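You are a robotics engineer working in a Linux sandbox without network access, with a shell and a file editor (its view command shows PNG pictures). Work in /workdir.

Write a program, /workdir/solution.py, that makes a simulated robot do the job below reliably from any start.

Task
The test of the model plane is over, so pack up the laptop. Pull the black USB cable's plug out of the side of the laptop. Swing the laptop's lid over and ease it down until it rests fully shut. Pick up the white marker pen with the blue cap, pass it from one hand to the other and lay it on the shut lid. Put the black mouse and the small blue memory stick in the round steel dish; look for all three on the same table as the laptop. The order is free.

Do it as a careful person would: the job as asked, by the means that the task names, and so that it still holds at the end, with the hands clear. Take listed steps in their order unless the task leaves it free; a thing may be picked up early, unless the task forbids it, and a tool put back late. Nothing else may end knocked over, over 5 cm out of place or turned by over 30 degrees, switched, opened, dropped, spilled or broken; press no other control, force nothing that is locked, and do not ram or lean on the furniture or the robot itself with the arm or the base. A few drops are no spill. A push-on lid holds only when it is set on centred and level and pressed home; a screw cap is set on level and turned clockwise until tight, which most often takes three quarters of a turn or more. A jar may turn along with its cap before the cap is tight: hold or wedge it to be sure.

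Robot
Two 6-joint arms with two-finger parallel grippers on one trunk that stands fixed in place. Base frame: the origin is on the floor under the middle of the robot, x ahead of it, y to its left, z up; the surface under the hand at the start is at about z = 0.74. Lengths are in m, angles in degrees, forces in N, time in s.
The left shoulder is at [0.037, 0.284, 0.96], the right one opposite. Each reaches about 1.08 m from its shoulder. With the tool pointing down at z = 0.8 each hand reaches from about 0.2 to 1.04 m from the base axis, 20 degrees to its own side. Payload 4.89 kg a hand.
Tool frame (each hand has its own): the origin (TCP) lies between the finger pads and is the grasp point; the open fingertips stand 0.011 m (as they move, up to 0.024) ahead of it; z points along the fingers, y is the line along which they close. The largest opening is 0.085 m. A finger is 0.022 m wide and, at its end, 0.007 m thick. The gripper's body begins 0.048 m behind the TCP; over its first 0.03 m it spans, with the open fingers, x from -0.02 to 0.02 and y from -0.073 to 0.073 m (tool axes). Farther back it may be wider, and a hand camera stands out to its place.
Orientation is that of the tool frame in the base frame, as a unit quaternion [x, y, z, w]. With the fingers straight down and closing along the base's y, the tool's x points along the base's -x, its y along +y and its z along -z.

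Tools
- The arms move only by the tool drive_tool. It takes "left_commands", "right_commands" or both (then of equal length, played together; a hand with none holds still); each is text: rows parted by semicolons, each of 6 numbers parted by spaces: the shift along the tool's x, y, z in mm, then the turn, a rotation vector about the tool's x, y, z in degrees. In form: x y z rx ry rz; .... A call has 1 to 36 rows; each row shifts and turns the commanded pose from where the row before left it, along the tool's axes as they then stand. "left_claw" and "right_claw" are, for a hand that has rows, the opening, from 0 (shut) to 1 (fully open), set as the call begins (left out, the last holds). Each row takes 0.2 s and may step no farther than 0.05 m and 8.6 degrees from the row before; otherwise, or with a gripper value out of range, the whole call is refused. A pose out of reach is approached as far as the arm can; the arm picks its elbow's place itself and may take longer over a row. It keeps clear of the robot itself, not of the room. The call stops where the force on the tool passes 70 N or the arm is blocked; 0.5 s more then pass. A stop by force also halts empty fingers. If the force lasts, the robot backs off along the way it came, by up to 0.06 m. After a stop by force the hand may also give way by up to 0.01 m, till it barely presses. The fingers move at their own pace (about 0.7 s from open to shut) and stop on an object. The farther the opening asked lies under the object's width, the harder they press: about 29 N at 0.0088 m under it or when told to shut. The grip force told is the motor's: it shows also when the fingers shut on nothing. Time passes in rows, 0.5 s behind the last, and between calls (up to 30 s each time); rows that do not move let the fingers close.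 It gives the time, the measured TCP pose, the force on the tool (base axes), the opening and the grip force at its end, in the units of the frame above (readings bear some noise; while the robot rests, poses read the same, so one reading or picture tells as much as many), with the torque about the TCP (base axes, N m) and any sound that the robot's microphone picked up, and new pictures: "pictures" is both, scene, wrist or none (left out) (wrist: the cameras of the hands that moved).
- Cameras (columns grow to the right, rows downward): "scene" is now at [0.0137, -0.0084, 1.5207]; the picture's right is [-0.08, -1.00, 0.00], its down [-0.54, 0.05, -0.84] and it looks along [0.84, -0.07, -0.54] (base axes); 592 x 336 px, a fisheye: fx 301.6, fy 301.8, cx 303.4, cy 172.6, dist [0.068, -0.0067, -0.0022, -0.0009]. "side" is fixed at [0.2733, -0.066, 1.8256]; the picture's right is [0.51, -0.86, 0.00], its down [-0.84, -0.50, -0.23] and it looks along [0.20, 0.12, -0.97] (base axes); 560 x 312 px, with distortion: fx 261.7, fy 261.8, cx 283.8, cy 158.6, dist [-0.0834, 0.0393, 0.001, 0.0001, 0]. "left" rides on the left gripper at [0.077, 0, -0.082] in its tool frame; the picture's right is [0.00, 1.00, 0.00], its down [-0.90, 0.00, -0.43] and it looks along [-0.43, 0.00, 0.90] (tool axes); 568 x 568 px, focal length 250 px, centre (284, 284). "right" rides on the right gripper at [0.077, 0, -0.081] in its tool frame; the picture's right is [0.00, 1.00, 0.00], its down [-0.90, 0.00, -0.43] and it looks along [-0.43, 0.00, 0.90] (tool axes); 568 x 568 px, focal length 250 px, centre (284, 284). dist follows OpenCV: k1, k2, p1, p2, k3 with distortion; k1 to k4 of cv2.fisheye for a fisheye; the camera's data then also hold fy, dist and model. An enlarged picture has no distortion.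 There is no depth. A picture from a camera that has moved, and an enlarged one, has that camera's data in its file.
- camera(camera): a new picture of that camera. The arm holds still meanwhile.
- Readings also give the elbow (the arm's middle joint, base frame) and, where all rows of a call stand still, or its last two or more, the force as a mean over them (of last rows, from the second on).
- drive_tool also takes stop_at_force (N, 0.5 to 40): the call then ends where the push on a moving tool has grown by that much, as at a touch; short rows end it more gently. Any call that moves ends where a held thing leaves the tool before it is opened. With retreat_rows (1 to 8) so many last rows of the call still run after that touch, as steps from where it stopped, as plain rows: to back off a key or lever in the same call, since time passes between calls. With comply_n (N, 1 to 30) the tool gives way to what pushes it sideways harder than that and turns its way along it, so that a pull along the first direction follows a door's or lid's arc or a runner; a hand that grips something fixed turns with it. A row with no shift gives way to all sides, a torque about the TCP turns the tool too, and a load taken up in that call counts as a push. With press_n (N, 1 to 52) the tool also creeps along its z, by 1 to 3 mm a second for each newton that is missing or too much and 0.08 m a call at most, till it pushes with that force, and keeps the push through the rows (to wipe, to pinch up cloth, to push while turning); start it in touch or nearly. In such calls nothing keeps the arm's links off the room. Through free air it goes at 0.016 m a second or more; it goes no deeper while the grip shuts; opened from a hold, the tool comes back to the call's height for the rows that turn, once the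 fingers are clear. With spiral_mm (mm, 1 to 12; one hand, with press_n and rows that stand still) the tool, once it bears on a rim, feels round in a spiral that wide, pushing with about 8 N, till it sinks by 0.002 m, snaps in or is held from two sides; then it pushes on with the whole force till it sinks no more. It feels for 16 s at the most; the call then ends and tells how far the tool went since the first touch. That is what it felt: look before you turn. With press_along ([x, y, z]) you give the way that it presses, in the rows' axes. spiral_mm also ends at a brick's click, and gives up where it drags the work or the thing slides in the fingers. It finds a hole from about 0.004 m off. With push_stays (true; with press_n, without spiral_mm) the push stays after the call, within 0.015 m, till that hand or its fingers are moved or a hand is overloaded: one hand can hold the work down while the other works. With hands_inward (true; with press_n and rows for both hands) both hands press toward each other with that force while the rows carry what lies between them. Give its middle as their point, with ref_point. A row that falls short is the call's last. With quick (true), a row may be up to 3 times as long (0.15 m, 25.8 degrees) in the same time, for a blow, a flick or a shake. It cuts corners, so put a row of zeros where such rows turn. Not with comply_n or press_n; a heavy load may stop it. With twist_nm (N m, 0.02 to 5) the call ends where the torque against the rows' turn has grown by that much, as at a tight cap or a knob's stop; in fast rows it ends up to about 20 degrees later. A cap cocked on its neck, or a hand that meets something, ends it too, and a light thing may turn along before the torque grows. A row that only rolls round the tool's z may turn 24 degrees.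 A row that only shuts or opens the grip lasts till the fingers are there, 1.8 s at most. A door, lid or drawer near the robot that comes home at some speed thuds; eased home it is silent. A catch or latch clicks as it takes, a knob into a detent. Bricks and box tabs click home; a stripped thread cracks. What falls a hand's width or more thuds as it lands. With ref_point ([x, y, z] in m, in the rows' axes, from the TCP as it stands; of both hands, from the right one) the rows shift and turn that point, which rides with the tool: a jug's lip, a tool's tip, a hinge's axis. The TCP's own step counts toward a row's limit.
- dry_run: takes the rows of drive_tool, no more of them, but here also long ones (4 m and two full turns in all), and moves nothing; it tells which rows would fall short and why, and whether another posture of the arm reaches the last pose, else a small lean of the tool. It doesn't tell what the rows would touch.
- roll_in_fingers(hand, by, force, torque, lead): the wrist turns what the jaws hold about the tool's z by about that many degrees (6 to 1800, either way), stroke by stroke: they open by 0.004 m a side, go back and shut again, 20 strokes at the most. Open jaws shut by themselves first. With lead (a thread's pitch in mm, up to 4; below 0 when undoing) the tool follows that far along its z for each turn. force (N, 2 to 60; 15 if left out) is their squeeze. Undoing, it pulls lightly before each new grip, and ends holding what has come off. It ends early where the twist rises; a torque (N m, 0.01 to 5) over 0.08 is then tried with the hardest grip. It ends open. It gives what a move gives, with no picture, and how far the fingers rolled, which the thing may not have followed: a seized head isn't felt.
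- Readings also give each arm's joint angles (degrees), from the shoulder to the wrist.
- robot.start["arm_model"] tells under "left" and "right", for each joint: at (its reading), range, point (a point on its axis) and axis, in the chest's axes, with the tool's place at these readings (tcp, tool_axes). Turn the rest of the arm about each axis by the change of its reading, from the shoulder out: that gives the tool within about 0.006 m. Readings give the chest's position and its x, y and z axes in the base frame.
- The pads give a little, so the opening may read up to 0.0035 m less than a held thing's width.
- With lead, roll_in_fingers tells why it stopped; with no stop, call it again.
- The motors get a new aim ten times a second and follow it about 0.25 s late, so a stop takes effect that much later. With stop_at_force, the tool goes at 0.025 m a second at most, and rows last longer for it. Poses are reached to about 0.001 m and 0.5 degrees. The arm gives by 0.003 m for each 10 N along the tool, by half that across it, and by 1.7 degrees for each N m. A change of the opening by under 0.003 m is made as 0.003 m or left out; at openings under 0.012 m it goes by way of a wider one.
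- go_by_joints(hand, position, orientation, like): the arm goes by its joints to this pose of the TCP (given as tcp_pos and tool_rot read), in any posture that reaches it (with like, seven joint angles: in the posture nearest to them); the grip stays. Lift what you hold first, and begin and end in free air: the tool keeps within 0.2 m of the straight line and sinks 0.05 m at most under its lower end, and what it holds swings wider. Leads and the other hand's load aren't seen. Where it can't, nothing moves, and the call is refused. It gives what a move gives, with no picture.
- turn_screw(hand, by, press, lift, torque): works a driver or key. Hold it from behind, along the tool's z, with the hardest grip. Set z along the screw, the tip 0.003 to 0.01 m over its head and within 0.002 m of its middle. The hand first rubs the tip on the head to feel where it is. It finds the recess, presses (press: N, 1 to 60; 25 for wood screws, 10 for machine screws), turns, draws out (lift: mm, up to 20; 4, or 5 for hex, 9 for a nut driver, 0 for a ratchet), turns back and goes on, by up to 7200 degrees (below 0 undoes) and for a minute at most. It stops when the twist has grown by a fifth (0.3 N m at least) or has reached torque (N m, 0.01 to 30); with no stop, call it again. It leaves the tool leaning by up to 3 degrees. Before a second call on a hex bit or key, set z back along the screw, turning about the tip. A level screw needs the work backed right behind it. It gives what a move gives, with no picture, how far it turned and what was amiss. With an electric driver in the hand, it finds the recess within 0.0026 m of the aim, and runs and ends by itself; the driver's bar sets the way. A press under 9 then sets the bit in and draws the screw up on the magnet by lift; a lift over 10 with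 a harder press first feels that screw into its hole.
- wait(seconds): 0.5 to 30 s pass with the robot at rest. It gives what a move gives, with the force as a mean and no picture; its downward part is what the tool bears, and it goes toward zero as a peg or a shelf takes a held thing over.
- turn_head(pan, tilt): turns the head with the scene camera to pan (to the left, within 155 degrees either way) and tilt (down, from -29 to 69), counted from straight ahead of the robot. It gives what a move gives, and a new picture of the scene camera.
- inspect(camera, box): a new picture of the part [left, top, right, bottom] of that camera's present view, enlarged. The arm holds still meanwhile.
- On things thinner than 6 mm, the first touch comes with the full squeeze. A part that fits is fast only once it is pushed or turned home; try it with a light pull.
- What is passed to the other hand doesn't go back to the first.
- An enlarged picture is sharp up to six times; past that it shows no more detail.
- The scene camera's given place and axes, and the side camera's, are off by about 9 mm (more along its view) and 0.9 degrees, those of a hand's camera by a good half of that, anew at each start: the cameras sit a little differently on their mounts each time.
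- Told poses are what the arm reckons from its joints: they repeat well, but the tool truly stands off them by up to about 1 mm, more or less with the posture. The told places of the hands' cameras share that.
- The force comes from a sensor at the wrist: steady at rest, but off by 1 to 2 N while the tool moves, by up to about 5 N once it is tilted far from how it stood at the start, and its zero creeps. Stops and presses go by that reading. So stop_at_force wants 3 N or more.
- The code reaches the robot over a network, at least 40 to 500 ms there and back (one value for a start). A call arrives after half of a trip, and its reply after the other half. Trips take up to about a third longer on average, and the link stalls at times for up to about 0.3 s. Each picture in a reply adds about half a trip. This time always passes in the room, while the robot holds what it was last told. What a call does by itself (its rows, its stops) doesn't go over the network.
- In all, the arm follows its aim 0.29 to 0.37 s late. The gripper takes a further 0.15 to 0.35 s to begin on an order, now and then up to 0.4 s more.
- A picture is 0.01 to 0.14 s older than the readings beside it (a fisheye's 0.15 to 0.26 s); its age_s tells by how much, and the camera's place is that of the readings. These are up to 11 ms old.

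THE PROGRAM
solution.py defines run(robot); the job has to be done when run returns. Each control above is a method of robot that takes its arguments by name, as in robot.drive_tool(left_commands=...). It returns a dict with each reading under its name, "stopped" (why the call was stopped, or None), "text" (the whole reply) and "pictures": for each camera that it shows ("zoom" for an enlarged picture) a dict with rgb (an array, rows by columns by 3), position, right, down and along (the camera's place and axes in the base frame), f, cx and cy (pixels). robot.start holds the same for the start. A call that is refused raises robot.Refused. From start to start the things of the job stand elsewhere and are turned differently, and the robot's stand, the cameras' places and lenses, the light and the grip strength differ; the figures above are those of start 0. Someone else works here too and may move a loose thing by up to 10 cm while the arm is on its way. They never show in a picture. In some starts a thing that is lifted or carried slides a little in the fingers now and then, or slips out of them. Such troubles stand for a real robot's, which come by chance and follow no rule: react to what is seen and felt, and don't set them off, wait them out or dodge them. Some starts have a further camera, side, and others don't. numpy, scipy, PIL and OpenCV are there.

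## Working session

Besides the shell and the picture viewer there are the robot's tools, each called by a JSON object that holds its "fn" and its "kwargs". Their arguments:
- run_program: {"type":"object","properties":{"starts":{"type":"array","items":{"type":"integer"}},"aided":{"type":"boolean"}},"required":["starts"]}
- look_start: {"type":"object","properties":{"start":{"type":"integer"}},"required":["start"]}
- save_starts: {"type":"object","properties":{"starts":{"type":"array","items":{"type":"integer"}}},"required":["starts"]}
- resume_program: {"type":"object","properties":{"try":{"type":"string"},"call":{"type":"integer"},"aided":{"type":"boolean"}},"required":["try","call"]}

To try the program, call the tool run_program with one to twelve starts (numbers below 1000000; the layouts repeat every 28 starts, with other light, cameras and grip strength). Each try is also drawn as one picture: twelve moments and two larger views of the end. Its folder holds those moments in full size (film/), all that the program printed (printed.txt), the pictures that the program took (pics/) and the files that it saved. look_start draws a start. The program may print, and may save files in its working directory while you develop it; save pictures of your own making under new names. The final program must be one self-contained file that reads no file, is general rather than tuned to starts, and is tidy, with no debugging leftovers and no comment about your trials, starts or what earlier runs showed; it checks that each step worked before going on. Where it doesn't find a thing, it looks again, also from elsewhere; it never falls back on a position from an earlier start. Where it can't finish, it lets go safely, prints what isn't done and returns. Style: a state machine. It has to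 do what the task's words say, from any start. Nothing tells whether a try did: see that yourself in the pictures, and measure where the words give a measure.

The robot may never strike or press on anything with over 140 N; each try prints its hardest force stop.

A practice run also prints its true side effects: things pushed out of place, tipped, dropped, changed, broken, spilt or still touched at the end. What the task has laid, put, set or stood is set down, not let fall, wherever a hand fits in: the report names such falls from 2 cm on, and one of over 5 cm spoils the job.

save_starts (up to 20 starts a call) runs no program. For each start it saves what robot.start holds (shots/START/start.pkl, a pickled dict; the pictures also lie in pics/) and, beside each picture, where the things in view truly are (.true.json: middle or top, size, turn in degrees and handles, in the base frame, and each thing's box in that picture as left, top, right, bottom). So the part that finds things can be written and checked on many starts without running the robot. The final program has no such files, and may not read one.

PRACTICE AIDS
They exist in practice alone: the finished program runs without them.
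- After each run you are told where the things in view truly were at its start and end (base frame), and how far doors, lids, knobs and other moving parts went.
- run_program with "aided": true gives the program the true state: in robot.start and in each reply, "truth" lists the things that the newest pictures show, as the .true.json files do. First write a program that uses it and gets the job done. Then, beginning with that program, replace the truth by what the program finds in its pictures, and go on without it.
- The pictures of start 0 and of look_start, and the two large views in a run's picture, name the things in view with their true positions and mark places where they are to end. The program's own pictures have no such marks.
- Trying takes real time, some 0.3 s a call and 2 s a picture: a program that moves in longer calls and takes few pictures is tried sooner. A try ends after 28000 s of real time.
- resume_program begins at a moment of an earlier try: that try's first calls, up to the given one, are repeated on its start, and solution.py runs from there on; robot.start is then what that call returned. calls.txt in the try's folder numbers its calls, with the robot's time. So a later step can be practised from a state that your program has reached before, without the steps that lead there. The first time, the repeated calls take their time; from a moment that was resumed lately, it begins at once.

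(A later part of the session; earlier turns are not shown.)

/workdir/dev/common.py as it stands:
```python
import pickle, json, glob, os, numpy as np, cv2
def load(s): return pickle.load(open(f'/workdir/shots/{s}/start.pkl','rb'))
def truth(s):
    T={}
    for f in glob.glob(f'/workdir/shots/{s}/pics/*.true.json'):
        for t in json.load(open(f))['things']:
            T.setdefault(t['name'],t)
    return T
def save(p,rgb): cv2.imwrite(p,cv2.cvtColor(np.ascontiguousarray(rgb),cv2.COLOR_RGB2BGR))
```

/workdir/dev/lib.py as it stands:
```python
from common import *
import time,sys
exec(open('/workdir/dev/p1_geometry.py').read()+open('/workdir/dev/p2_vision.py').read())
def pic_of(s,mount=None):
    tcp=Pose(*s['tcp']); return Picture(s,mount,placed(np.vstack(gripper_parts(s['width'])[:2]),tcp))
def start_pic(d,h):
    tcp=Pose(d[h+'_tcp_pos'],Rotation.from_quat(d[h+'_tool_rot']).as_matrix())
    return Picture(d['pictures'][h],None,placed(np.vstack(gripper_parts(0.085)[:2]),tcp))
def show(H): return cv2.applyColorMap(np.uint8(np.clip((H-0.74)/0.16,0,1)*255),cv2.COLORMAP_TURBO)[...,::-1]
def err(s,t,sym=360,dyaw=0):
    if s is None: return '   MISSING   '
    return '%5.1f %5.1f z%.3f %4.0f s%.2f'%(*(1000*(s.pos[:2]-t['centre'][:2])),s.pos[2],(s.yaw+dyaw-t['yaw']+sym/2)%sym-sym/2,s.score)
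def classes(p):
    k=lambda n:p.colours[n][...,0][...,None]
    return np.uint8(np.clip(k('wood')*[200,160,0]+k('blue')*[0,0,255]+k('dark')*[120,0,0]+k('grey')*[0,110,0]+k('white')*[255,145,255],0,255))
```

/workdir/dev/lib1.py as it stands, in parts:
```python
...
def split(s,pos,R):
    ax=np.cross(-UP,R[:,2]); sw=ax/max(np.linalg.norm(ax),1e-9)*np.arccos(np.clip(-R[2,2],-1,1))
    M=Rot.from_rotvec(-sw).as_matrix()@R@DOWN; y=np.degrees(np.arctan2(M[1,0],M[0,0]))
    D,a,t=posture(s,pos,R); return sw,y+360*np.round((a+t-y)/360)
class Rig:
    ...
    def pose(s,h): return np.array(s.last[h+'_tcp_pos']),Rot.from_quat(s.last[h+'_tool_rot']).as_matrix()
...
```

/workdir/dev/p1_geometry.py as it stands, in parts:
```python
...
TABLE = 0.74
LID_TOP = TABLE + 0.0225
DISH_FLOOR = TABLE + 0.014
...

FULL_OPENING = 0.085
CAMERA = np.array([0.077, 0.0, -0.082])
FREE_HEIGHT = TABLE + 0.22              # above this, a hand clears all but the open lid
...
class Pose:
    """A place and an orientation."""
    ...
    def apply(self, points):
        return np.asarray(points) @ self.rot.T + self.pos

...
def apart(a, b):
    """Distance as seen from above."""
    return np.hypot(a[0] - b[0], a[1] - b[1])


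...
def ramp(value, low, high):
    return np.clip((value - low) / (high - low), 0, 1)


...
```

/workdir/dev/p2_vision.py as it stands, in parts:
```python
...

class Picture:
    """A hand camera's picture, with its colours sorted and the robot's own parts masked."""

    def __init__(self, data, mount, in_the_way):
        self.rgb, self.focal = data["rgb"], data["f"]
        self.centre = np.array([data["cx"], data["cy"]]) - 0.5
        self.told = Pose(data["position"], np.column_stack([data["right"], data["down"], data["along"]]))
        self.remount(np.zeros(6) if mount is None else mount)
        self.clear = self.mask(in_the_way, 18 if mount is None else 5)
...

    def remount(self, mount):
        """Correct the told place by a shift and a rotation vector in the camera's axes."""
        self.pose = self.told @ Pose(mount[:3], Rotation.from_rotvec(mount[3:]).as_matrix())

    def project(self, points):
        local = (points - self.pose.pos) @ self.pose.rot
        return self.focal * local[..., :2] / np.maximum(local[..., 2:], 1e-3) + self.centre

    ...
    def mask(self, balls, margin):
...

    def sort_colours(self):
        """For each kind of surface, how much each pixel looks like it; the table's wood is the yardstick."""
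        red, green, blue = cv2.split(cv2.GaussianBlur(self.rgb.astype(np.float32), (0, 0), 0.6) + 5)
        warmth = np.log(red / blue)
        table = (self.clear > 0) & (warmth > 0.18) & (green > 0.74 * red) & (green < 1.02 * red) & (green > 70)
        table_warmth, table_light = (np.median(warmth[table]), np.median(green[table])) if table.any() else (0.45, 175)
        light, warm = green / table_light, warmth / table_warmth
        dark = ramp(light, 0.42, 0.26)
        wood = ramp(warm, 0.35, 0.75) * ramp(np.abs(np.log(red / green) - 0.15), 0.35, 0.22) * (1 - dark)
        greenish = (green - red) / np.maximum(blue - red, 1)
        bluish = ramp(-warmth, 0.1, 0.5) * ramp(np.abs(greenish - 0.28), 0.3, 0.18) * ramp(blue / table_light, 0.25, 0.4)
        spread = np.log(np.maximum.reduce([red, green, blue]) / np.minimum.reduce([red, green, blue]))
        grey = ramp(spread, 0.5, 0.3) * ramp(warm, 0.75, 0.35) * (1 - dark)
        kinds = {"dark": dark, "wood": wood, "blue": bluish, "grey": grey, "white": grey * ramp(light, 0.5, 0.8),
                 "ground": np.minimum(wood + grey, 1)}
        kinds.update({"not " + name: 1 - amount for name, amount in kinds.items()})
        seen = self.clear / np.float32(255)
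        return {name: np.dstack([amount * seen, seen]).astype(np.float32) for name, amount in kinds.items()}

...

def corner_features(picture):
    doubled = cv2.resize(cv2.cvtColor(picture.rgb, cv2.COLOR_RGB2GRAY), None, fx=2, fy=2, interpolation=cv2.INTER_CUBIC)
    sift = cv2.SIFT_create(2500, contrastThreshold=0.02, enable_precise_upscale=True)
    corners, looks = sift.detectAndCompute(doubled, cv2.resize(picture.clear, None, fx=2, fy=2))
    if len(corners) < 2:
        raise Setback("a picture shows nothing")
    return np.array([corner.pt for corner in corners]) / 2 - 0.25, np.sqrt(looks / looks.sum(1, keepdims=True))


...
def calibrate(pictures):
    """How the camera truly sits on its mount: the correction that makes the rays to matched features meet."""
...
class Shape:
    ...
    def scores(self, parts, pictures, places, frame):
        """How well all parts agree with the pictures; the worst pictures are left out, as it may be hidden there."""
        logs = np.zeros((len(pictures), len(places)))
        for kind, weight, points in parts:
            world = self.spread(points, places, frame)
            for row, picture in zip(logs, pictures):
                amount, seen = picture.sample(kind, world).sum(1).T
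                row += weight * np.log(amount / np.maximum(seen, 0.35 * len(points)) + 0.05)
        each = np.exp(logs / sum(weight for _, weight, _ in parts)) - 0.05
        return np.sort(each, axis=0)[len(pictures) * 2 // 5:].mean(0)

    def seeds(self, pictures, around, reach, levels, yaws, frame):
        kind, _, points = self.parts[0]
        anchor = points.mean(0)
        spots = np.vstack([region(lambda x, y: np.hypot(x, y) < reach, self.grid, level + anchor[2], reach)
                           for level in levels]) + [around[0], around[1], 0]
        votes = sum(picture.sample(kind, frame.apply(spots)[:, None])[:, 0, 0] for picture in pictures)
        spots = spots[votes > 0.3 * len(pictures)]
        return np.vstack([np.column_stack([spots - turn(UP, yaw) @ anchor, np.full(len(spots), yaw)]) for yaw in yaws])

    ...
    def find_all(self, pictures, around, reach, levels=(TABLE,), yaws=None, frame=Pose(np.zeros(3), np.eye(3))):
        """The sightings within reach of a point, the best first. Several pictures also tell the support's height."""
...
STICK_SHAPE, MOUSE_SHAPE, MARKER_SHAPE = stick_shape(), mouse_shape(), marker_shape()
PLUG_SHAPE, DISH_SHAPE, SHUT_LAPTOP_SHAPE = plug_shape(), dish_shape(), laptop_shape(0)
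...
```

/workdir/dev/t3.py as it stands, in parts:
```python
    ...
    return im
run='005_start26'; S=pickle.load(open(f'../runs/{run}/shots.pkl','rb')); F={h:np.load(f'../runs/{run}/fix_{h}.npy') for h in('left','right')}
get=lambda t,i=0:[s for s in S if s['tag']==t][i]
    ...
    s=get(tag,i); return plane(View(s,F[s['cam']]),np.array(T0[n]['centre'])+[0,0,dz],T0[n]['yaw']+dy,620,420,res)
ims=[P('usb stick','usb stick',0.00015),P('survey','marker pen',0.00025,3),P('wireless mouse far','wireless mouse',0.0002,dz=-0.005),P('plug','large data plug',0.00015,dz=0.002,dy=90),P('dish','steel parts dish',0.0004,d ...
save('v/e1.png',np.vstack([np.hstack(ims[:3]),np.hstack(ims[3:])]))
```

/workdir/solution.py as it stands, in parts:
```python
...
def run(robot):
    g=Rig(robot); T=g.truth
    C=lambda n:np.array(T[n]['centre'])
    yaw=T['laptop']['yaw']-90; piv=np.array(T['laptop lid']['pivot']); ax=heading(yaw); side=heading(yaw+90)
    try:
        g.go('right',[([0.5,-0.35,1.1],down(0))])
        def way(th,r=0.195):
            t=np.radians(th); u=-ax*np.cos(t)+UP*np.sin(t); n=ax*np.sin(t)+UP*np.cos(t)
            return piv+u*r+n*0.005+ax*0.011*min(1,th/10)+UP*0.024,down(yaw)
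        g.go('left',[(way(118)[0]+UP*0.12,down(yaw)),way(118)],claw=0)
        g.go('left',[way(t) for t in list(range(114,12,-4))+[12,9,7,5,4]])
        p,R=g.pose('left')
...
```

```bash
cd /workdir/dev; python3 - <<'E'
from lib import *
for run in('005_start8','005_start26','004_start10'):
    S=pickle.load(open(f'../runs/{run}/shots.pkl','rb'))
    for s in S:
        if s['cam'] not in('left','right') or s['rgb'].shape[0]!=568: continue
        c=s['rgb'][510:565,230:340].reshape(-1,3).astype(float).mean(0)
        p=pic_of(s); red, green, blue = cv2.split(cv2.GaussianBlur(p.rgb.astype(np.float32), (0, 0), 0.6) + 5)
        w=np.log(red/blue); ok=(p.clear>0)&(green > 0.74 * red) & (green < 1.02 * red) & (green > 70)&(w>0.3)
        print(run[4:],s['cam'][0],'%-22s'%s['tag'],np.round(c),'%5.2f %5.2f'%(np.log((c[0]+12)/(c[2]+12)),np.log((c[0]+12)/(c[1]+12))),'wood %.2f %.2f %3.0f  %.2f'%(np.median(w[ok]),np.median(np.log(red/green)[ok]),np.median(green[ok]),ok.mean()))
E
```

```text
start8 l lid                    [26. 25. 24.]  0.03  0.02 wood 0.49 0.17 166  0.20
start8 l survey                 [29. 26. 24.]  0.14  0.07 wood 0.47 0.16 182  0.35
start8 l survey                 [31. 30. 30.]  0.03  0.03 wood 0.49 0.17 167  0.26
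start8 l survey                 [21. 19. 18.]  0.08  0.05 wood 0.48 0.16 163  0.36
start8 l survey                 [30. 30. 29.]  0.02  0.02 wood 0.47 0.16 174  0.39
start8 l survey                 [31. 30. 30.]  0.01  0.02 wood 0.47 0.16 157  0.34
start8 l survey                 [27. 26. 25.]  0.05  0.03 wood 0.46 0.16 167  0.39
start8 l survey                 [27. 24. 20.]  0.17  0.08 wood 0.47 0.16 179  0.36
start8 r survey                 [27. 26. 25.]  0.05  0.02 wood 0.43 0.13 165  0.28
start8 r survey                 [29. 29. 29.] -0.02 -0.01 wood 0.43 0.13 164  0.19
start8 r survey                 [24. 24. 23.]  0.03  0.00 wood 0.43 0.12 170  0.25
start8 r survey                 [26. 27. 27.] -0.01 -0.01 wood 0.43 0.13 153  0.22
start8 r survey                 [32. 33. 34.] -0.03 -0.02 wood 0.43 0.13 156  0.19
start8 r survey                 [31. 32. 32.] -0.03 -0.02 wood 0.40 0.12 162  0.20
start8 r survey                 [28. 27. 25.]  0.09  0.03 wood 0.42 0.12 175  0.28
start8 r plugfar                [32. 31. 29.]  0.08  0.03 wood 0.42 0.12 172  0.35
start8 r plug                   [30. 28. 25.]  0.13  0.04 wood 0.43 0.12 158  0.40
start8 r plugheld               [29. 27. 23.]  0.16  0.05 wood 0.44 0.12 167  0.45
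start8 r pull                   [25. 23. 19.]  0.16  0.05 wood 0.44 0.12 150  0.44
start8 r pull                   [29. 27. 23.]  0.15  0.05 wood 0.44 0.12 168  0.45
start8 r pull                   [24. 23. 19.]  0.15  0.05 wood 0.44 0.12 148  0.45
start8 r pull                   [23. 21. 18.]  0.14  0.05 wood 0.44 0.12 143  0.45
start8 r pull                   [27. 25. 22.]  0.15  0.05 wood 0.44 0.12 157  0.45
start8 r pull                   [25. 23. 20.]  0.15  0.05 wood 0.44 0.12 146  0.45
start8 r plugout                [29. 27. 24.]  0.12  0.04 wood 0.43 0.12 151  0.41
start8 r dish                   [40. 40. 40.]  0.01 -0.01 wood 0.42 0.12 189  0.50
start8 r usb stick far          [30. 28. 25.]  0.11  0.03 wood 0.40 0.12 159  0.19
start8 r usb stick              [42. 42. 42.] -0.01 -0.02 wood 0.44 0.12 164  0.25
start8 r usb stick held         [36. 36. 36.] -0.01 -0.02 wood 0.42 0.12 166  0.21
start8 r usb stick over         [28. 28. 27.]  0.03 -0.00 wood 0.45 0.12 164  0.51
start8 r usb stick placed       [45. 45. 44.]  0.02 -0.00 wood 0.42 0.12 206  0.51
start8 r wireless mouse far     [29. 28. 25.]  0.12  0.04 wood 0.43 0.12 172  0.26
start8 r wireless mouse         [45. 45. 45.] -0.00 -0.01 wood 0.44 0.12 169  0.28
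start8 r wireless mouse held    [39. 40. 40.] -0.01 -0.02 wood 0.44 0.12 158  0.21
start8 r wireless mouse over    [35. 35. 34.]  0.03  0.00 wood 0.42 0.11 178  0.50
start8 r wireless mouse placed  [38. 38. 37.]  0.02 -0.00 wood 0.43 0.12 179  0.50
start26 l lid                    [31. 29. 28.]  0.09  0.04 wood 0.52 0.17 172  0.19
start26 l survey                 [29. 26. 23.]  0.16  0.07 wood 0.50 0.16 171  0.30
start26 l survey                 [30. 28. 27.]  0.08  0.04 wood 0.49 0.16 180  0.17
start26 l survey                 [28. 26. 24.]  0.08  0.04 wood 0.49 0.16 180  0.22
start26 l survey                 [33. 32. 30.]  0.06  0.03 wood 0.50 0.17 167  0.25
start26 l survey                 [45. 43. 42.]  0.06  0.03 wood 0.50 0.17 172  0.27
start26 l survey                 [36. 34. 32.]  0.08  0.04 wood 0.49 0.16 163  0.33
start26 l survey                 [42. 38. 34.]  0.15  0.07 wood 0.50 0.16 196  0.30
start26 r survey                 [32. 30. 29.]  0.08  0.04 wood 0.44 0.14 187  0.28
start26 r survey                 [35. 34. 34.]  0.01  0.01 wood 0.43 0.14 196  0.19
start26 r survey                 [29. 28. 27.]  0.05  0.02 wood 0.43 0.13 188  0.25
start26 r survey                 [38. 37. 37.]  0.01  0.00 wood 0.43 0.14 194  0.22
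start26 r survey                 [36. 37. 37.] -0.01 -0.01 wood 0.45 0.14 167  0.18
start26 r survey                 [39. 39. 40.] -0.01 -0.01 wood 0.42 0.13 182  0.20
start26 r survey                 [39. 36. 33.]  0.11  0.04 wood 0.43 0.13 210  0.29
start26 r plugfar                [38. 36. 33.]  0.10  0.04 wood 0.43 0.13 198  0.35
start26 r plug                   [38. 35. 30.]  0.16  0.06 wood 0.44 0.14 188  0.42
start26 r plugheld               [31. 28. 24.]  0.18  0.07 wood 0.45 0.14 172  0.46
start26 r pull                   [36. 32. 28.]  0.18  0.07 wood 0.45 0.14 191  0.47
start26 r pull                   [32. 29. 25.]  0.18  0.07 wood 0.45 0.14 176  0.47
start26 r pull                   [32. 29. 25.]  0.18  0.07 wood 0.45 0.14 177  0.47
start26 r pull                   [35. 32. 27.]  0.17  0.07 wood 0.45 0.14 186  0.47
start26 r pull                   [33. 31. 26.]  0.17  0.06 wood 0.45 0.14 178  0.47
start26 r pull                   [37. 34. 29.]  0.17  0.06 wood 0.45 0.14 188  0.48
start26 r plugout                [36. 34. 30.]  0.15  0.06 wood 0.44 0.14 184  0.41
start26 r dish                   [57. 57. 55.]  0.04  0.01 wood 0.38 0.08 240  0.48
start26 r usb stick far          [41. 38. 35.]  0.12  0.05 wood 0.40 0.14 189  0.21
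start26 r usb stick              [53. 53. 52.]  0.01  0.00 wood 0.44 0.14 189  0.27
start26 r usb stick held         [50. 50. 50.] -0.00 -0.00 wood 0.43 0.13 197  0.22
start26 r usb stick over         [43. 42. 41.]  0.04  0.01 wood 0.44 0.13 205  0.51
start26 r usb stick placed       [48. 48. 46.]  0.04  0.01 wood 0.43 0.12 208  0.50
start26 r wireless mouse far     [36. 34. 30.]  0.14  0.06 wood 0.44 0.14 192  0.27
start26 r wireless mouse         [53. 53. 52.]  0.01  0.00 wood 0.45 0.14 188  0.29
start26 r wireless mouse held    [47. 47. 47.]  0.00 -0.00 wood 0.44 0.13 182  0.22
start26 r wireless mouse over    [46. 45. 43.]  0.05  0.02 wood 0.43 0.12 213  0.50
start26 r wireless mouse placed  [50. 49. 47.]  0.04  0.01 wood 0.43 0.12 212  0.50
start10 l a                      [39. 37. 35.]  0.08  0.03 wood 0.42 0.11 230  0.21
start10 r a                      [41. 41. 40.]  0.03  0.00 wood 0.40 0.11 216  0.23
start10 l closedfingers          [28. 27. 25.]  0.07  0.02 wood 0.45 0.13 213  0.36
start10 l closed                 [33. 31. 30.]  0.07  0.03 wood 0.44 0.11 229  0.15
start10 l rail                   [37. 36. 34.]  0.06  0.03 wood 0.41 0.11 232  0.21
start10 l rail                   [40. 37. 33.]  0.16  0.06 wood 0.39 0.11 229  0.29
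start10 l rail                   [54. 49. 42.]  0.21  0.08 wood 0.43 0.12 227  0.26
start10 l rail                   [50. 42. 31.]  0.37  0.13 wood 0.45 0.14 216  0.33
start10 l rail                   [37. 33. 27.]  0.23  0.09 wood 0.42 0.12 220  0.29
start10 r plug                   [40. 39. 37.]  0.04  0.01 wood 0.42 0.11 215  0.28
start10 r plug                   [39. 37. 33.]  0.12  0.04 wood 0.42 0.11 190  0.31
start10 r plug                   [40. 37. 31.]  0.19  0.06 wood 0.43 0.12 184  0.37
start10 r plug                   [50. 48. 44.]  0.11  0.03 wood 0.41 0.11 215  0.33
start10 r plug                   [41. 37. 30.]  0.23  0.08 wood 0.40 0.10 218  0.46
start10 r plug                   [45. 37. 26.]  0.41  0.14 wood 0.42 0.12 208  0.46
start10 r zoom                   [246. 243. 192.]  0.24  0.01 wood 0.45 0.12 205  0.56
```

```bash
cd /workdir/dev; python3 - <<'E'
s=open('p2_vision.py').read()
a=s.index('class Picture:'); b=s.index('    def remount')
s=s[:a]+'''def white_balance(rgb):
    """The gains for red, green and blue that give the table, the warmest large area in view, the colour of wood."""
    pixels = np.log(cv2.blur(rgb, (5, 5))[::3, ::3].reshape(-1, 3) + 5.0)
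    tints = (pixels - pixels[:, :1])[(pixels[:, 1] > np.log(70)) & (pixels[:, 0] < np.log(255))]
    tints = tints[np.abs(tints[:, 1] - tints[:, 2] / 3) < 0.14]
    gains = np.exp(WOOD_TINT - np.median(tints[tints[:, 2] < np.percentile(tints[:, 2], 10) + 0.15], axis=0))
    return (gains / gains.min()).astype(np.float32)


class Picture:
    """A hand camera's picture, with its colours sorted and the robot's own parts masked."""

    def __init__(self, data, gains, mount, in_the_way):
        self.rgb, self.focal = data["rgb"], data["f"]
        self.centre = np.array([data["cx"], data["cy"]]) - 0.5
        self.told = Pose(data["position"], np.column_stack([data["right"], data["down"], data["along"]]))
        self.remount(np.zeros(6) if mount is None else mount)
        self.clear = self.mask(in_the_way, 18 if mount is None else 5)
        self.colours = self.sort_colours(gains)

'''+s[b:]
a=s.index('    def sort_colours'); b=s.index('def corner_features')
s=s[:a]+'''    def sort_colours(self, gains):
        """For each kind of surface, how much each pixel looks like it; the table sets the scale of brightness."""
        red, green, blue = cv2.split(np.minimum((cv2.GaussianBlur(np.float32(self.rgb), (0, 0), 0.6) + 5) * gains, 260))
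        warm = np.maximum(np.log(blue / red) / WOOD_TINT[2], np.log(blue / green) / (WOOD_TINT[2] - WOOD_TINT[1]))
        woody = ramp(warm, 0.35, 0.75) * ramp(np.abs(np.log(green / red) - WOOD_TINT[1]), 0.33, 0.2)
        table = (self.clear > 0) & (woody > 0.9) & (green > 70)
        table_light = np.median(green[table]) if table.mean() > 0.02 else 185
        light = green / table_light
        dark = ramp(light, 0.42, 0.26)
        greenish = (green - red) / np.maximum(blue - red, 1)
        bluish = (ramp(np.log(blue / red), 0.15, 0.5) * ramp(np.abs(greenish - 0.28), 0.3, 0.18)
                  * ramp(blue / table_light, 0.25, 0.4))
        spread = np.log(np.maximum.reduce([red, green, blue]) / np.minimum.reduce([red, green, blue]))
        grey = ramp(spread, 0.5, 0.3) * ramp(warm, 0.75, 0.35) * (1 - dark)
        wood = woody * (1 - dark)
        kinds = {"dark": dark, "wood": wood, "blue": bluish, "grey": grey, "white": grey * ramp(light, 0.5, 0.8),
                 "ground": np.minimum(wood + grey, 1)}
        seen = self.clear / np.float32(255)
        return {name: np.float32(np.dstack([amount * seen, seen])) for name, amount in kinds.items()}

    def sample(self, kind, points):
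        """For each row of points: how many of them show this kind of surface, and how many are in view."""
        pixels = np.float32(self.project(points))
        amount, seen = cv2.remap(self.colours[kind.split()[-1]], pixels, None, cv2.INTER_LINEAR).sum(1).T
        return seen - amount if kind.startswith("not ") else amount, seen


'''+s[b:]
s=s.replace('''amount, seen = picture.sample(kind, world).sum(1).T''','''amount, seen = picture.sample(kind, world)''')
s=s.replace('''        votes = sum(picture.sample(kind, frame.apply(spots)[:, None])[:, 0, 0] for picture in pictures)
''','''        votes = sum(picture.sample(kind, frame.apply(spots)[:, None])[0] for picture in pictures)
''')
open('p2_vision.py','w').write(s)
s=open('p1_geometry.py').read()
s=s.replace('''
FULL_OPENING = 0.085''','''WOOD_TINT = np.array([0.0, -0.15, -0.48])   # logarithms of the table's red, green and blue, relative to its red

FULL_OPENING = 0.085''')
open('p1_geometry.py','w').write(s)
s=open('lib.py').read()
s=s.replace("def pic_of(s,mount=None):\n    tcp=Pose(*s['tcp']); return Picture(s,mount,","def pic_of(s,mount=None,gains=None):\n    tcp=Pose(*s['tcp']); return Picture(s,white_balance(s['rgb']) if gains is None else gains,mount,")
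s=s.replace("Picture(d['pictures'][h],None,","Picture(d['pictures'][h],white_balance(d['pictures'][h]['rgb']),None,")
open('lib.py','w').write(s)
E
cat > t5.py <<'E'
from lib import *
def two(a,t):
    good=[s for s in a if t and apart(s.pos,t['centre'])<0.025]; bad=[s for s in a if not t or apart(s.pos,t['centre'])>=0.025]
    return '%.2f'%(good[0].score if good else 0)+' '+','.join('%.2f@%.2f/%.2f'%(b.score,*b.pos[:2]) for b in bad[:2]).ljust(31)
for s in range(0,40):
    d=load(s); T=truth(s)
    for h in('left','right'):
        p=start_pic(d,h); out='%2d%s z%.2f '%(s,h[0],d[h+'_tcp_pos'][2])
        for n,sh in[('usb stick',STICK_SHAPE),('wireless mouse',MOUSE_SHAPE),('marker pen',MARKER_SHAPE),('steel parts dish',DISH_SHAPE)]:
            out+='|'+two(sh.find_all([p],p.pose.pos+[0.15,0,0],0.45),T.get(n))
        print(out.rstrip(),flush=True)
E
python3 t5.py | sed 's/  */ /g'
```

```text
 0l z1.17 |0.00 0.93@0.44/0.30,0.84@0.43/0.30 |0.90 0.77@0.25/0.11 |0.82 0.62@0.79/0.11 |0.00 0.70@0.60/0.41
 0r z1.10 |0.87 0.78@0.80/0.14,0.73@0.80/0.16 |0.95 |0.00 |0.94
 1l z1.18 |0.00 0.94@0.30/0.30,0.94@0.31/0.30 |0.00 |0.88 |0.00
 1r z1.14 |0.89 |0.95 0.73@0.28/-0.10 |0.00 |0.93
 2l z1.17 |0.00 0.92@0.44/0.24,0.84@0.43/0.24 |0.89 0.76@0.26/0.08,0.76@0.26/0.08 |0.88 0.63@0.80/0.07 |0.00 0.69@0.60/0.35
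 2r z1.15 |0.87 0.74@0.82/0.12,0.74@0.82/0.17 |0.94 0.78@0.24/-0.13 |0.00 |0.93
 3l z1.14 |0.00 0.94@0.49/0.33,0.86@0.50/0.33 |0.87 |0.92 |0.00 0.69@0.34/-0.13,0.69@0.64/0.41
 3r z1.14 |0.88 |0.95 |0.00 |0.00
 4l z1.16 |0.00 0.93@0.46/0.35,0.85@0.45/0.35 |0.86 0.73@0.63/-0.09 |0.84 0.62@0.83/0.16 |0.00
 4r z1.14 |0.89 0.83@0.81/0.19,0.80@0.81/0.25 |0.95 |0.00 |0.93
 5l z1.18 |0.00 0.92@0.43/0.30,0.84@0.43/0.30 |0.90 0.74@0.24/0.10 |0.84 |0.00 0.70@0.59/0.41
 5r z1.12 |0.84 |0.93 0.78@0.25/-0.14 |0.00 |0.88
 6l z1.19 |0.00 0.93@0.43/0.29,0.84@0.43/0.29 |0.91 |0.84 0.69@0.80/0.11,0.59@0.80/0.14 |0.00
 6r z1.15 |0.85 0.82@0.80/0.17,0.80@0.80/0.16 |0.93 |0.00 |0.93
 7l z1.13 |0.00 0.91@0.48/0.25,0.82@0.47/0.25 |0.92 |0.77 0.64@0.89/0.11,0.63@0.90/0.09 |0.00
 7r z1.10 |0.75 0.79@0.86/0.06,0.75@0.86/0.05 |0.93 |0.00 |0.94
 8l z1.15 |0.00 0.91@0.65/0.29,0.87@0.66/0.29 |0.00 0.75@0.84/0.16 |0.86 |0.00
 8r z1.20 |0.83 |0.93 0.76@0.23/-0.11 |0.00 |0.00
 9l z1.15 |0.00 0.92@0.50/0.31,0.84@0.49/0.31 |0.00 |0.82 0.58@0.86/0.11 |0.00
 9r z1.11 |0.88 |0.95 |0.00 |0.00
10l z1.17 |0.00 0.86@0.45/0.40,0.86@0.45/0.40 |0.00 |0.74 |0.00
10r z1.12 |0.84 |0.95 |0.00 |0.94
11l z1.17 |0.00 0.94@0.42/0.30,0.88@0.43/0.30 |0.00 |0.93 0.66@0.34/0.32 |0.00 0.73@0.30/0.40
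11r z1.12 |0.90 0.80@0.68/0.19,0.80@0.68/0.19 |0.94 |0.00 |0.91
12l z1.19 |0.00 0.94@0.35/0.36,0.86@0.34/0.36 |0.00 0.75@0.53/-0.09 |0.89 0.62@0.72/0.26,0.60@0.72/0.18 |0.00
12r z1.20 |0.88 0.87@0.73/0.21,0.85@0.72/0.32 |0.95 |0.00 |0.92
13l z1.17 |0.00 0.93@0.43/0.35,0.85@0.42/0.35 |0.00 |0.90 0.59@0.77/0.16 |0.00
13r z1.18 |0.87 0.82@0.79/0.15,0.79@0.79/0.24 |0.94 |0.00 |0.92
14l z1.15 |0.00 0.94@0.44/0.25,0.86@0.43/0.25 |0.00 0.74@0.25/0.11 |0.88 |0.00
14r z1.16 |0.87 0.82@0.80/0.06,0.81@0.80/0.05 |0.94 0.72@0.26/-0.16 |0.00 |0.94
15l z1.11 |0.00 0.92@0.49/0.30,0.84@0.48/0.30 |0.84 0.79@0.25/0.13,0.73@0.69/-0.13 |0.81 0.62@0.95/0.09,0.60@0.95/0.13 |0.00
15r z1.18 |0.81 0.76@0.87/0.20,0.73@0.87/0.20 |0.90 0.77@0.25/-0.09,0.73@0.80/0.03 |0.00 |0.91
16l z1.10 |0.00 0.74@0.65/-0.02,0.73@0.65/-0.01|0.00 |0.00 |0.94
16r z1.09 |0.00 |0.00 |0.00 |0.96
17l z1.19 |0.00 0.91@0.54/0.30,0.85@0.53/0.30 |0.83 0.76@0.23/0.12,0.74@0.74/-0.15 |0.69 0.61@0.98/0.14,0.61@0.98/0.11 |0.00
17r z1.12 |0.84 0.87@1.00/0.05,0.85@0.99/0.05 |0.93 0.81@0.99/0.05,0.78@0.27/-0.08 |0.00 |0.89
18l z1.16 |0.00 0.90@0.52/0.32,0.83@0.53/0.32 |0.92 0.78@0.25/0.12,0.74@0.83/-0.14 |0.85 0.61@0.91/0.13 |0.00
18r z1.14 |0.81 |0.92 |0.00 |0.92
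19l z1.19 |0.89 0.94@0.48/0.30,0.87@0.47/0.30 |0.88 0.80@0.70/-0.15,0.78@0.43/0.36 |0.85 0.64@0.83/0.12,0.61@0.84/0.16 |0.00
19r z1.11 |0.88 0.82@0.80/0.12,0.81@0.80/0.14 |0.94 0.74@0.24/-0.14 |0.00 |0.93
20l z1.18 |0.00 0.93@0.54/0.30,0.86@0.55/0.31 |0.90 0.73@0.24/0.11 |0.88 0.59@0.72/0.13 |0.00 0.69@0.55/0.40
20r z1.10 |0.00 |0.95 |0.00 |0.00
21l z1.10 |0.00 0.94@0.44/0.35,0.85@0.43/0.35 |0.00 0.77@0.39/0.47 |0.92 0.64@0.82/0.10,0.62@0.82/0.12 |0.00
21r z1.13 |0.85 0.82@0.85/0.24,0.79@0.85/0.25 |0.92 0.76@0.77/0.06 |0.00 |0.91
22l z1.19 |0.00 0.94@0.38/0.30,0.86@0.37/0.30 |0.89 0.77@0.24/0.11,0.73@0.24/0.10 |0.90 |0.00 0.69@0.54/0.41
22r z1.10 |0.88 0.76@0.61/0.25,0.75@0.62/0.10 |0.94 |0.00 |0.95
23l z1.19 |0.00 0.90@0.44/0.32,0.82@0.43/0.32 |0.90 0.73@0.69/-0.13 |0.72 |0.00
23r z1.15 |0.83 0.72@0.84/0.16,0.71@0.84/0.15 |0.91 0.74@0.30/-0.15 |0.00 |0.00
24l z1.16 |0.00 0.93@0.45/0.33,0.87@0.46/0.33 |0.00 |0.92 |0.00 0.69@0.37/0.41
24r z1.13 |0.82 |0.92 |0.00 |0.92
25l z1.11 |0.00 0.93@0.53/0.41,0.88@0.53/0.40 |0.00 0.73@0.37/0.15 |0.85 0.65@0.84/-0.04,0.61@0.84/-0.07|0.00 0.73@0.41/0.36
25r z1.13 |0.87 0.66@0.71/0.16 |0.94 0.72@0.25/-0.11,0.72@0.82/-0.02|0.00 |0.90
26l z1.11 |0.00 0.92@0.52/0.45,0.86@0.52/0.44 |0.00 |0.86 |0.00
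26r z1.19 |0.80 |0.90 0.75@0.24/-0.11 |0.00 |0.91
27l z1.17 |0.00 0.93@0.58/0.24,0.88@0.59/0.24 |0.90 0.77@0.25/0.10 |0.89 0.64@0.87/0.06 |0.00
27r z1.14 |0.84 0.77@0.88/0.11,0.77@0.88/0.12 |0.92 |0.00 |0.91
28l z1.20 |0.00 0.94@0.43/0.30,0.88@0.42/0.30 |0.84 0.77@0.38/0.36,0.76@0.37/0.36 |0.87 0.64@0.83/0.14,0.60@0.83/0.18 |0.91
28r z1.13 |0.91 0.84@0.71/0.14,0.83@0.71/0.15 |0.95 0.74@0.33/-0.19 |0.00 |0.00
29l z1.15 |0.00 0.96@0.30/0.30,0.96@0.31/0.30 |0.88 0.79@0.26/0.11,0.77@0.31/0.37 |0.92 0.60@0.72/0.16 |0.00 0.70@0.54/0.41
29r z1.17 |0.85 0.76@0.71/0.07,0.75@0.71/0.12 |0.94 0.75@0.25/-0.10 |0.00 |0.94
30l z1.14 |0.00 0.94@0.43/0.24,0.85@0.42/0.24 |0.00 0.75@0.31/0.18 |0.90 0.62@0.76/0.01 |0.94 0.70@0.36/0.35
30r z1.15 |0.85 0.76@0.83/0.15,0.74@0.82/0.14 |0.94 0.77@0.25/-0.12,0.74@0.76/-0.02|0.00 |0.92
31l z1.12 |0.00 0.95@0.49/0.33,0.88@0.50/0.33 |0.00 0.76@0.23/0.15 |0.93 0.59@0.89/0.15 |0.00
31r z1.10 |0.84 |0.94 |0.00 |0.00
32l z1.16 |0.00 0.92@0.45/0.35,0.85@0.44/0.35 |0.83 |0.79 0.61@0.84/0.18,0.60@0.84/0.16 |0.00
32r z1.17 |0.86 0.82@0.80/0.18,0.82@0.80/0.17 |0.94 0.74@0.25/-0.10 |0.00 |0.92
33l z1.12 |0.00 0.94@0.44/0.30,0.86@0.43/0.30 |0.88 0.73@0.37/0.36 |0.89 0.63@0.79/0.08,0.60@0.79/0.11 |0.00
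33r z1.14 |0.88 0.82@0.76/0.12,0.81@0.76/0.11 |0.95 |0.00 |0.00
34l z1.16 |0.00 0.95@0.42/0.29,0.87@0.42/0.29 |0.88 0.77@0.36/0.36,0.72@0.63/-0.14 |0.91 0.61@0.79/0.16 |0.00 0.70@0.59/0.41
34r z1.16 |0.86 0.78@0.75/0.15,0.78@0.75/0.14 |0.94 0.77@0.32/-0.17,0.76@0.32/-0.14|0.00 |0.00
35l z1.09 |0.00 0.94@0.48/0.26,0.86@0.47/0.26 |0.91 |0.85 |0.00
35r z1.16 |0.89 0.69@0.87/0.14,0.69@0.87/0.13 |0.95 |0.00 |0.94
36l z1.16 |0.00 0.91@0.66/0.31,0.86@0.67/0.30 |0.91 0.78@0.26/0.09,0.72@0.43/0.37 |0.86 0.62@0.89/0.16 |0.00
36r z1.14 |0.81 |0.89 0.74@0.26/-0.09 |0.00 |0.90
37l z1.20 |0.00 0.93@0.50/0.31,0.84@0.49/0.31 |0.90 0.73@0.68/-0.13 |0.83 0.63@0.88/0.11 |0.00
37r z1.19 |0.85 |0.93 0.76@0.23/-0.13 |0.00 |0.00
38l z1.11 |0.00 0.90@0.44/0.41,0.90@0.44/0.41 |0.00 |0.87 |0.00 0.68@0.28/-0.13
38r z1.20 |0.81 |0.92 |0.00 |0.94
39l z1.16 |0.00 0.95@0.43/0.30,0.86@0.43/0.30 |0.91 0.73@0.27/0.10,0.73@0.32/0.35 |0.93 |0.00 0.70@0.25/-0.17,0.70@0.54/0.40
39r z1.16 |0.89 |0.94 0.74@0.27/-0.10 |0.00 |0.93
```

```bash
cd /workdir/dev; cat > t7.py <<'E'
from lib import *
for run,st in(('005_start8',8),('005_start26',26)):
    S=pickle.load(open(f'../runs/{run}/shots.pkl','rb')); d=load(st); T=truth(st)
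    G={h:white_balance(d['pictures'][h]['rgb']) for h in('left','right')}; F={}; SV={}
    for h in G:
        SV[h]=[pic_of(s,None,G[h]) for s in S if s['tag']=='survey' and s['cam']==h]
        t0=time.time(); F[h]=calibrate(SV[h]); print(h,np.round(F[h],4),np.round(np.load(f'../runs/{run}/fix_{h}.npy'),4),'%.1fs'%(time.time()-t0))
    get=lambda t,i=0:[s for s in S if s['tag']==t][i]
    P=lambda t,i=0:pic_of(get(t,i),F[get(t,i)['cam']],G[get(t,i)['cam']])
    LV=(TABLE,LID_TOP,DISH_FLOOR)
    def rep(label,sh,pics,t,sym=360,dy=0,reach=0.15,**k):
        t0=time.time(); a=sh.find_all(pics,t['centre'],reach,**k)
        print('%-26s'%label,err(a[0] if a else None,t,sym,dy),'%.1fs'%(time.time()-t0),[(round(b.score,2),np.round(b.pos,3).tolist()) for b in a[1:3]])
    rep('stick survey',STICK_SHAPE,SV['right'],T['usb stick'],levels=LV)
    rep('mouse survey',MOUSE_SHAPE,SV['right'],T['wireless mouse'],180,levels=LV)
    rep('marker survey',MARKER_SHAPE,SV['left'],T['marker pen'],levels=LV)
    rep('plug survey',PLUG_SHAPE,SV['right'],T['large data plug'],360,-90,reach=0.08)
    rep('laptop lid',SHUT_LAPTOP_SHAPE,[P('lid')],T['laptop'],360,90)
    rep('laptop survey',SHUT_LAPTOP_SHAPE,SV['left'],T['laptop'],360,90)
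    rep('laptop survey r',SHUT_LAPTOP_SHAPE,SV['right'],T['laptop'],360,90)
    for t in('usb stick far','usb stick'): rep(t,STICK_SHAPE,[P(t)],T['usb stick'])
    for t in('wireless mouse far','wireless mouse'): rep(t,MOUSE_SHAPE,[P(t)],T['wireless mouse'],180)
    for t in('plugfar','plug','plugout'): rep(t,PLUG_SHAPE,[P(t)],get(t)['truth']['large data plug'],360,-90,reach=0.08)
    for t in('dish','usb stick over','usb stick placed','wireless mouse over','wireless mouse placed'): rep('dish '+t,DISH_SHAPE,[P(t)],get(t)['truth']['steel parts dish'])
    for t in('usb stick placed','wireless mouse over','wireless mouse placed'): rep('stick '+t,STICK_SHAPE,[P(t)],get(t)['truth']['usb stick'],levels=(DISH_FLOOR,),reach=0.07)
    for t in('wireless mouse placed',): rep('mouse '+t,MOUSE_SHAPE,[P(t)],get(t)['truth']['wireless mouse'],180,levels=(DISH_FLOOR,),reach=0.07)
    ims=[P(t) for t in('usb stick placed','wireless mouse over','wireless mouse placed','lid')]
    save(f'v/e{st}.png',cv2.resize(np.hstack([np.vstack([p.rgb[:470],classes(p)[:470]]) for p in ims]),None,fx=0.8,fy=0.8,interpolation=cv2.INTER_AREA))
E
python3 t7.py
```

```text
left [ 0.0062  0.0015  0.0023 -0.0008  0.007  -0.0028] [ 0.0061  0.0014  0.0023 -0.0009  0.0073 -0.0024] 3.6s
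right [ 0.0002  0.0014  0.005  -0.0034 -0.0013  0.0027] [-0.      0.0017  0.005  -0.0028 -0.0007  0.0024] 3.2s
stick survey                 1.2   1.3 z0.739    0 s0.89 1.6s [(np.float64(0.89), [0.451, -0.289, 0.739]), (np.float64(0.78), [0.451, -0.297, 0.739])]
mouse survey                 1.5   2.8 z0.737   -1 s0.95 3.0s [(np.float64(0.95), [0.488, -0.189, 0.737])]
marker survey               -0.5   0.3 z0.740   -0 s0.91 2.2s []
plug survey                  1.9   1.9 z0.739   -1 s0.95 1.0s [(np.float64(0.94), [0.653, -0.126, 0.739]), (np.float64(0.85), [0.615, -0.072, 0.738])]
laptop lid                  -0.2   0.4 z0.740   -0 s0.96 0.3s [(np.float64(0.96), [0.545, 0.103, 0.74]), (np.float64(0.78), [0.545, 0.149, 0.74])]
laptop survey               -1.5  -0.7 z0.734   -0 s0.98 4.2s []
laptop survey r              1.8   2.6 z0.737   -0 s0.96 3.8s [(np.float64(0.96), [0.547, 0.106, 0.737])]
usb stick far                1.2   0.8 z0.740   -1 s0.92 0.1s [(np.float64(0.92), [0.451, -0.289, 0.74]), (np.float64(0.79), [0.451, -0.298, 0.74])]
usb stick                    0.9   0.4 z0.740    0 s0.93 0.1s [(np.float64(0.93), [0.451, -0.29, 0.74]), (np.float64(0.8), [0.451, -0.297, 0.74])]
wireless mouse far           1.2   2.8 z0.740    0 s0.95 0.1s []
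wireless mouse               1.0   2.0 z0.740   -0 s0.95 0.2s [(np.float64(0.73), [0.385, -0.159, 0.74]), (np.float64(0.73), [0.385, -0.159, 0.74])]
plugfar                      1.1   2.6 z0.740   -1 s0.96 0.1s [(np.float64(0.94), [0.653, -0.126, 0.74]), (np.float64(0.85), [0.614, -0.072, 0.74])]
plug                         1.1   0.8 z0.740    0 s0.97 0.1s [(np.float64(0.96), [0.653, -0.126, 0.74]), (np.float64(0.88), [0.614, -0.071, 0.74])]
plugout                      0.4   1.1 z0.740    1 s0.97 0.1s [(np.float64(0.96), [0.652, -0.126, 0.74]), (np.float64(0.87), [0.613, -0.101, 0.74])]
dish dish                    0.3   1.5 z0.740 -171 s0.94 0.1s [(np.float64(0.94), [1.037, -0.048, 0.74]), (np.float64(0.94), [1.037, -0.049, 0.74])]
dish usb stick over          1.0   1.5 z0.740 -171 s0.97 0.1s [(np.float64(0.97), [1.038, -0.049, 0.74])]
dish usb stick placed        0.5   1.8 z0.740 -171 s0.95 0.1s [(np.float64(0.95), [1.035, -0.047, 0.74]), (np.float64(0.95), [1.035, -0.047, 0.74])]
dish wireless mouse over     1.0   2.0 z0.740 -171 s0.88 0.1s [(np.float64(0.88), [1.036, -0.047, 0.74])]
dish wireless mouse placed   0.5   1.5 z0.740 -171 s0.92 0.1s [(np.float64(0.92), [1.035, -0.047, 0.74]), (np.float64(0.92), [1.035, -0.048, 0.74])]
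stick usb stick placed       1.1   1.8 z0.754   -0 s0.73 0.1s [(np.float64(0.73), [1.007, -0.019, 0.754]), (np.float64(0.73), [1.006, -0.018, 0.754])]
stick wireless mouse over     MISSING    0.1s []
stick wireless mouse placed   0.2   2.1 z0.754    1 s0.76 0.1s [(np.float64(0.76), [1.006, -0.019, 0.754]), (np.float64(0.76), [1.006, -0.019, 0.754])]
mouse wireless mouse placed  -0.3   2.8 z0.754    2 s0.79 0.2s []
left [-0.0022 -0.0034 -0.0027  0.0111 -0.0038  0.006 ] [-0.0019 -0.0034 -0.0023  0.0109 -0.0048  0.0073] 2.3s
right [ 0.0026 -0.005  -0.0028  0.0085  0.0116 -0.0097] [ 0.0027 -0.0051 -0.0027  0.0084  0.0114 -0.0098] 3.0s
stick survey                -0.8  -0.4 z0.738    0 s0.86 1.3s [(np.float64(0.86), [0.449, -0.291, 0.738]), (np.float64(0.75), [0.449, -0.298, 0.738])]
mouse survey                -0.5   0.7 z0.735   -1 s0.94 3.7s [(np.float64(0.94), [0.486, -0.19, 0.735]), (np.float64(0.94), [0.486, -0.19, 0.735])]
marker survey                0.7   1.2 z0.742   -1 s0.89 2.1s []
plug survey                 -0.4   0.0 z0.738    0 s0.93 0.8s [(np.float64(0.92), [0.651, -0.128, 0.738]), (np.float64(0.85), [0.613, -0.073, 0.736])]
laptop lid                  -0.7   1.5 z0.740    0 s0.95 0.3s [(np.float64(0.95), [0.544, 0.105, 0.74]), (np.float64(0.95), [0.544, 0.105, 0.74])]
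laptop survey               -1.1  -0.4 z0.734   -0 s0.91 2.7s []
laptop survey r             -0.4   0.9 z0.736   -0 s0.96 5.4s [(np.float64(0.96), [0.545, 0.104, 0.736])]
usb stick far               -1.6  -0.5 z0.740   -1 s0.90 0.1s [(np.float64(0.89), [0.449, -0.291, 0.74]), (np.float64(0.77), [0.449, -0.298, 0.74])]
usb stick                   -1.6  -0.3 z0.740    1 s0.90 0.1s [(np.float64(0.89), [0.448, -0.29, 0.74]), (np.float64(0.77), [0.448, -0.298, 0.74])]
wireless mouse far          -0.8   0.5 z0.740   -2 s0.94 0.1s []
wireless mouse              -1.0   1.0 z0.740   -1 s0.94 0.2s []
plugfar                     -0.4   1.5 z0.740    0 s0.95 0.1s [(np.float64(0.92), [0.652, -0.127, 0.74]), (np.float64(0.85), [0.646, -0.127, 0.74])]
plug                         0.0  -1.5 z0.740   -1 s0.96 0.1s [(np.float64(0.95), [0.651, -0.127, 0.74]), (np.float64(0.86), [0.613, -0.072, 0.74])]
plugout                     36.8 -33.4 z0.740  -88 s0.95 0.2s [(np.float64(0.95), [0.612, -0.096, 0.74]), (np.float64(0.86), [0.614, -0.104, 0.74])]
dish dish                   -1.2   0.0 z0.740   -6 s0.97 0.1s [(np.float64(0.97), [0.992, -0.064, 0.74]), (np.float64(0.97), [0.992, -0.064, 0.74])]
dish usb stick over         -1.0   0.8 z0.740   -6 s0.98 0.1s [(np.float64(0.98), [0.992, -0.063, 0.74])]
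dish usb stick placed       -1.5  -0.5 z0.740   -5 s0.98 0.1s [(np.float64(0.98), [0.99, -0.062, 0.74]), (np.float64(0.98), [0.99, -0.063, 0.74])]
dish wireless mouse over    -0.2  -0.5 z0.740   -5 s0.90 0.1s [(np.float64(0.9), [0.991, -0.063, 0.74])]
dish wireless mouse placed  -1.2  -0.5 z0.740   -5 s0.95 0.1s [(np.float64(0.95), [0.99, -0.062, 0.74]), (np.float64(0.95), [0.99, -0.063, 0.74])]
stick usb stick placed     -10.8  -7.4 z0.754 -180 s0.72 0.1s [(np.float64(0.72), [0.962, -0.034, 0.754]), (np.float64(0.72), [0.952, -0.041, 0.754])]
stick wireless mouse over     MISSING    0.1s []
stick wireless mouse placed  -1.7   0.2 z0.754   -0 s0.73 0.1s [(np.float64(0.73), [0.952, -0.041, 0.754]), (np.float64(0.73), [0.952, -0.041, 0.754])]
mouse wireless mouse placed  -1.8   3.0 z0.754    3 s0.76 0.1s []
```

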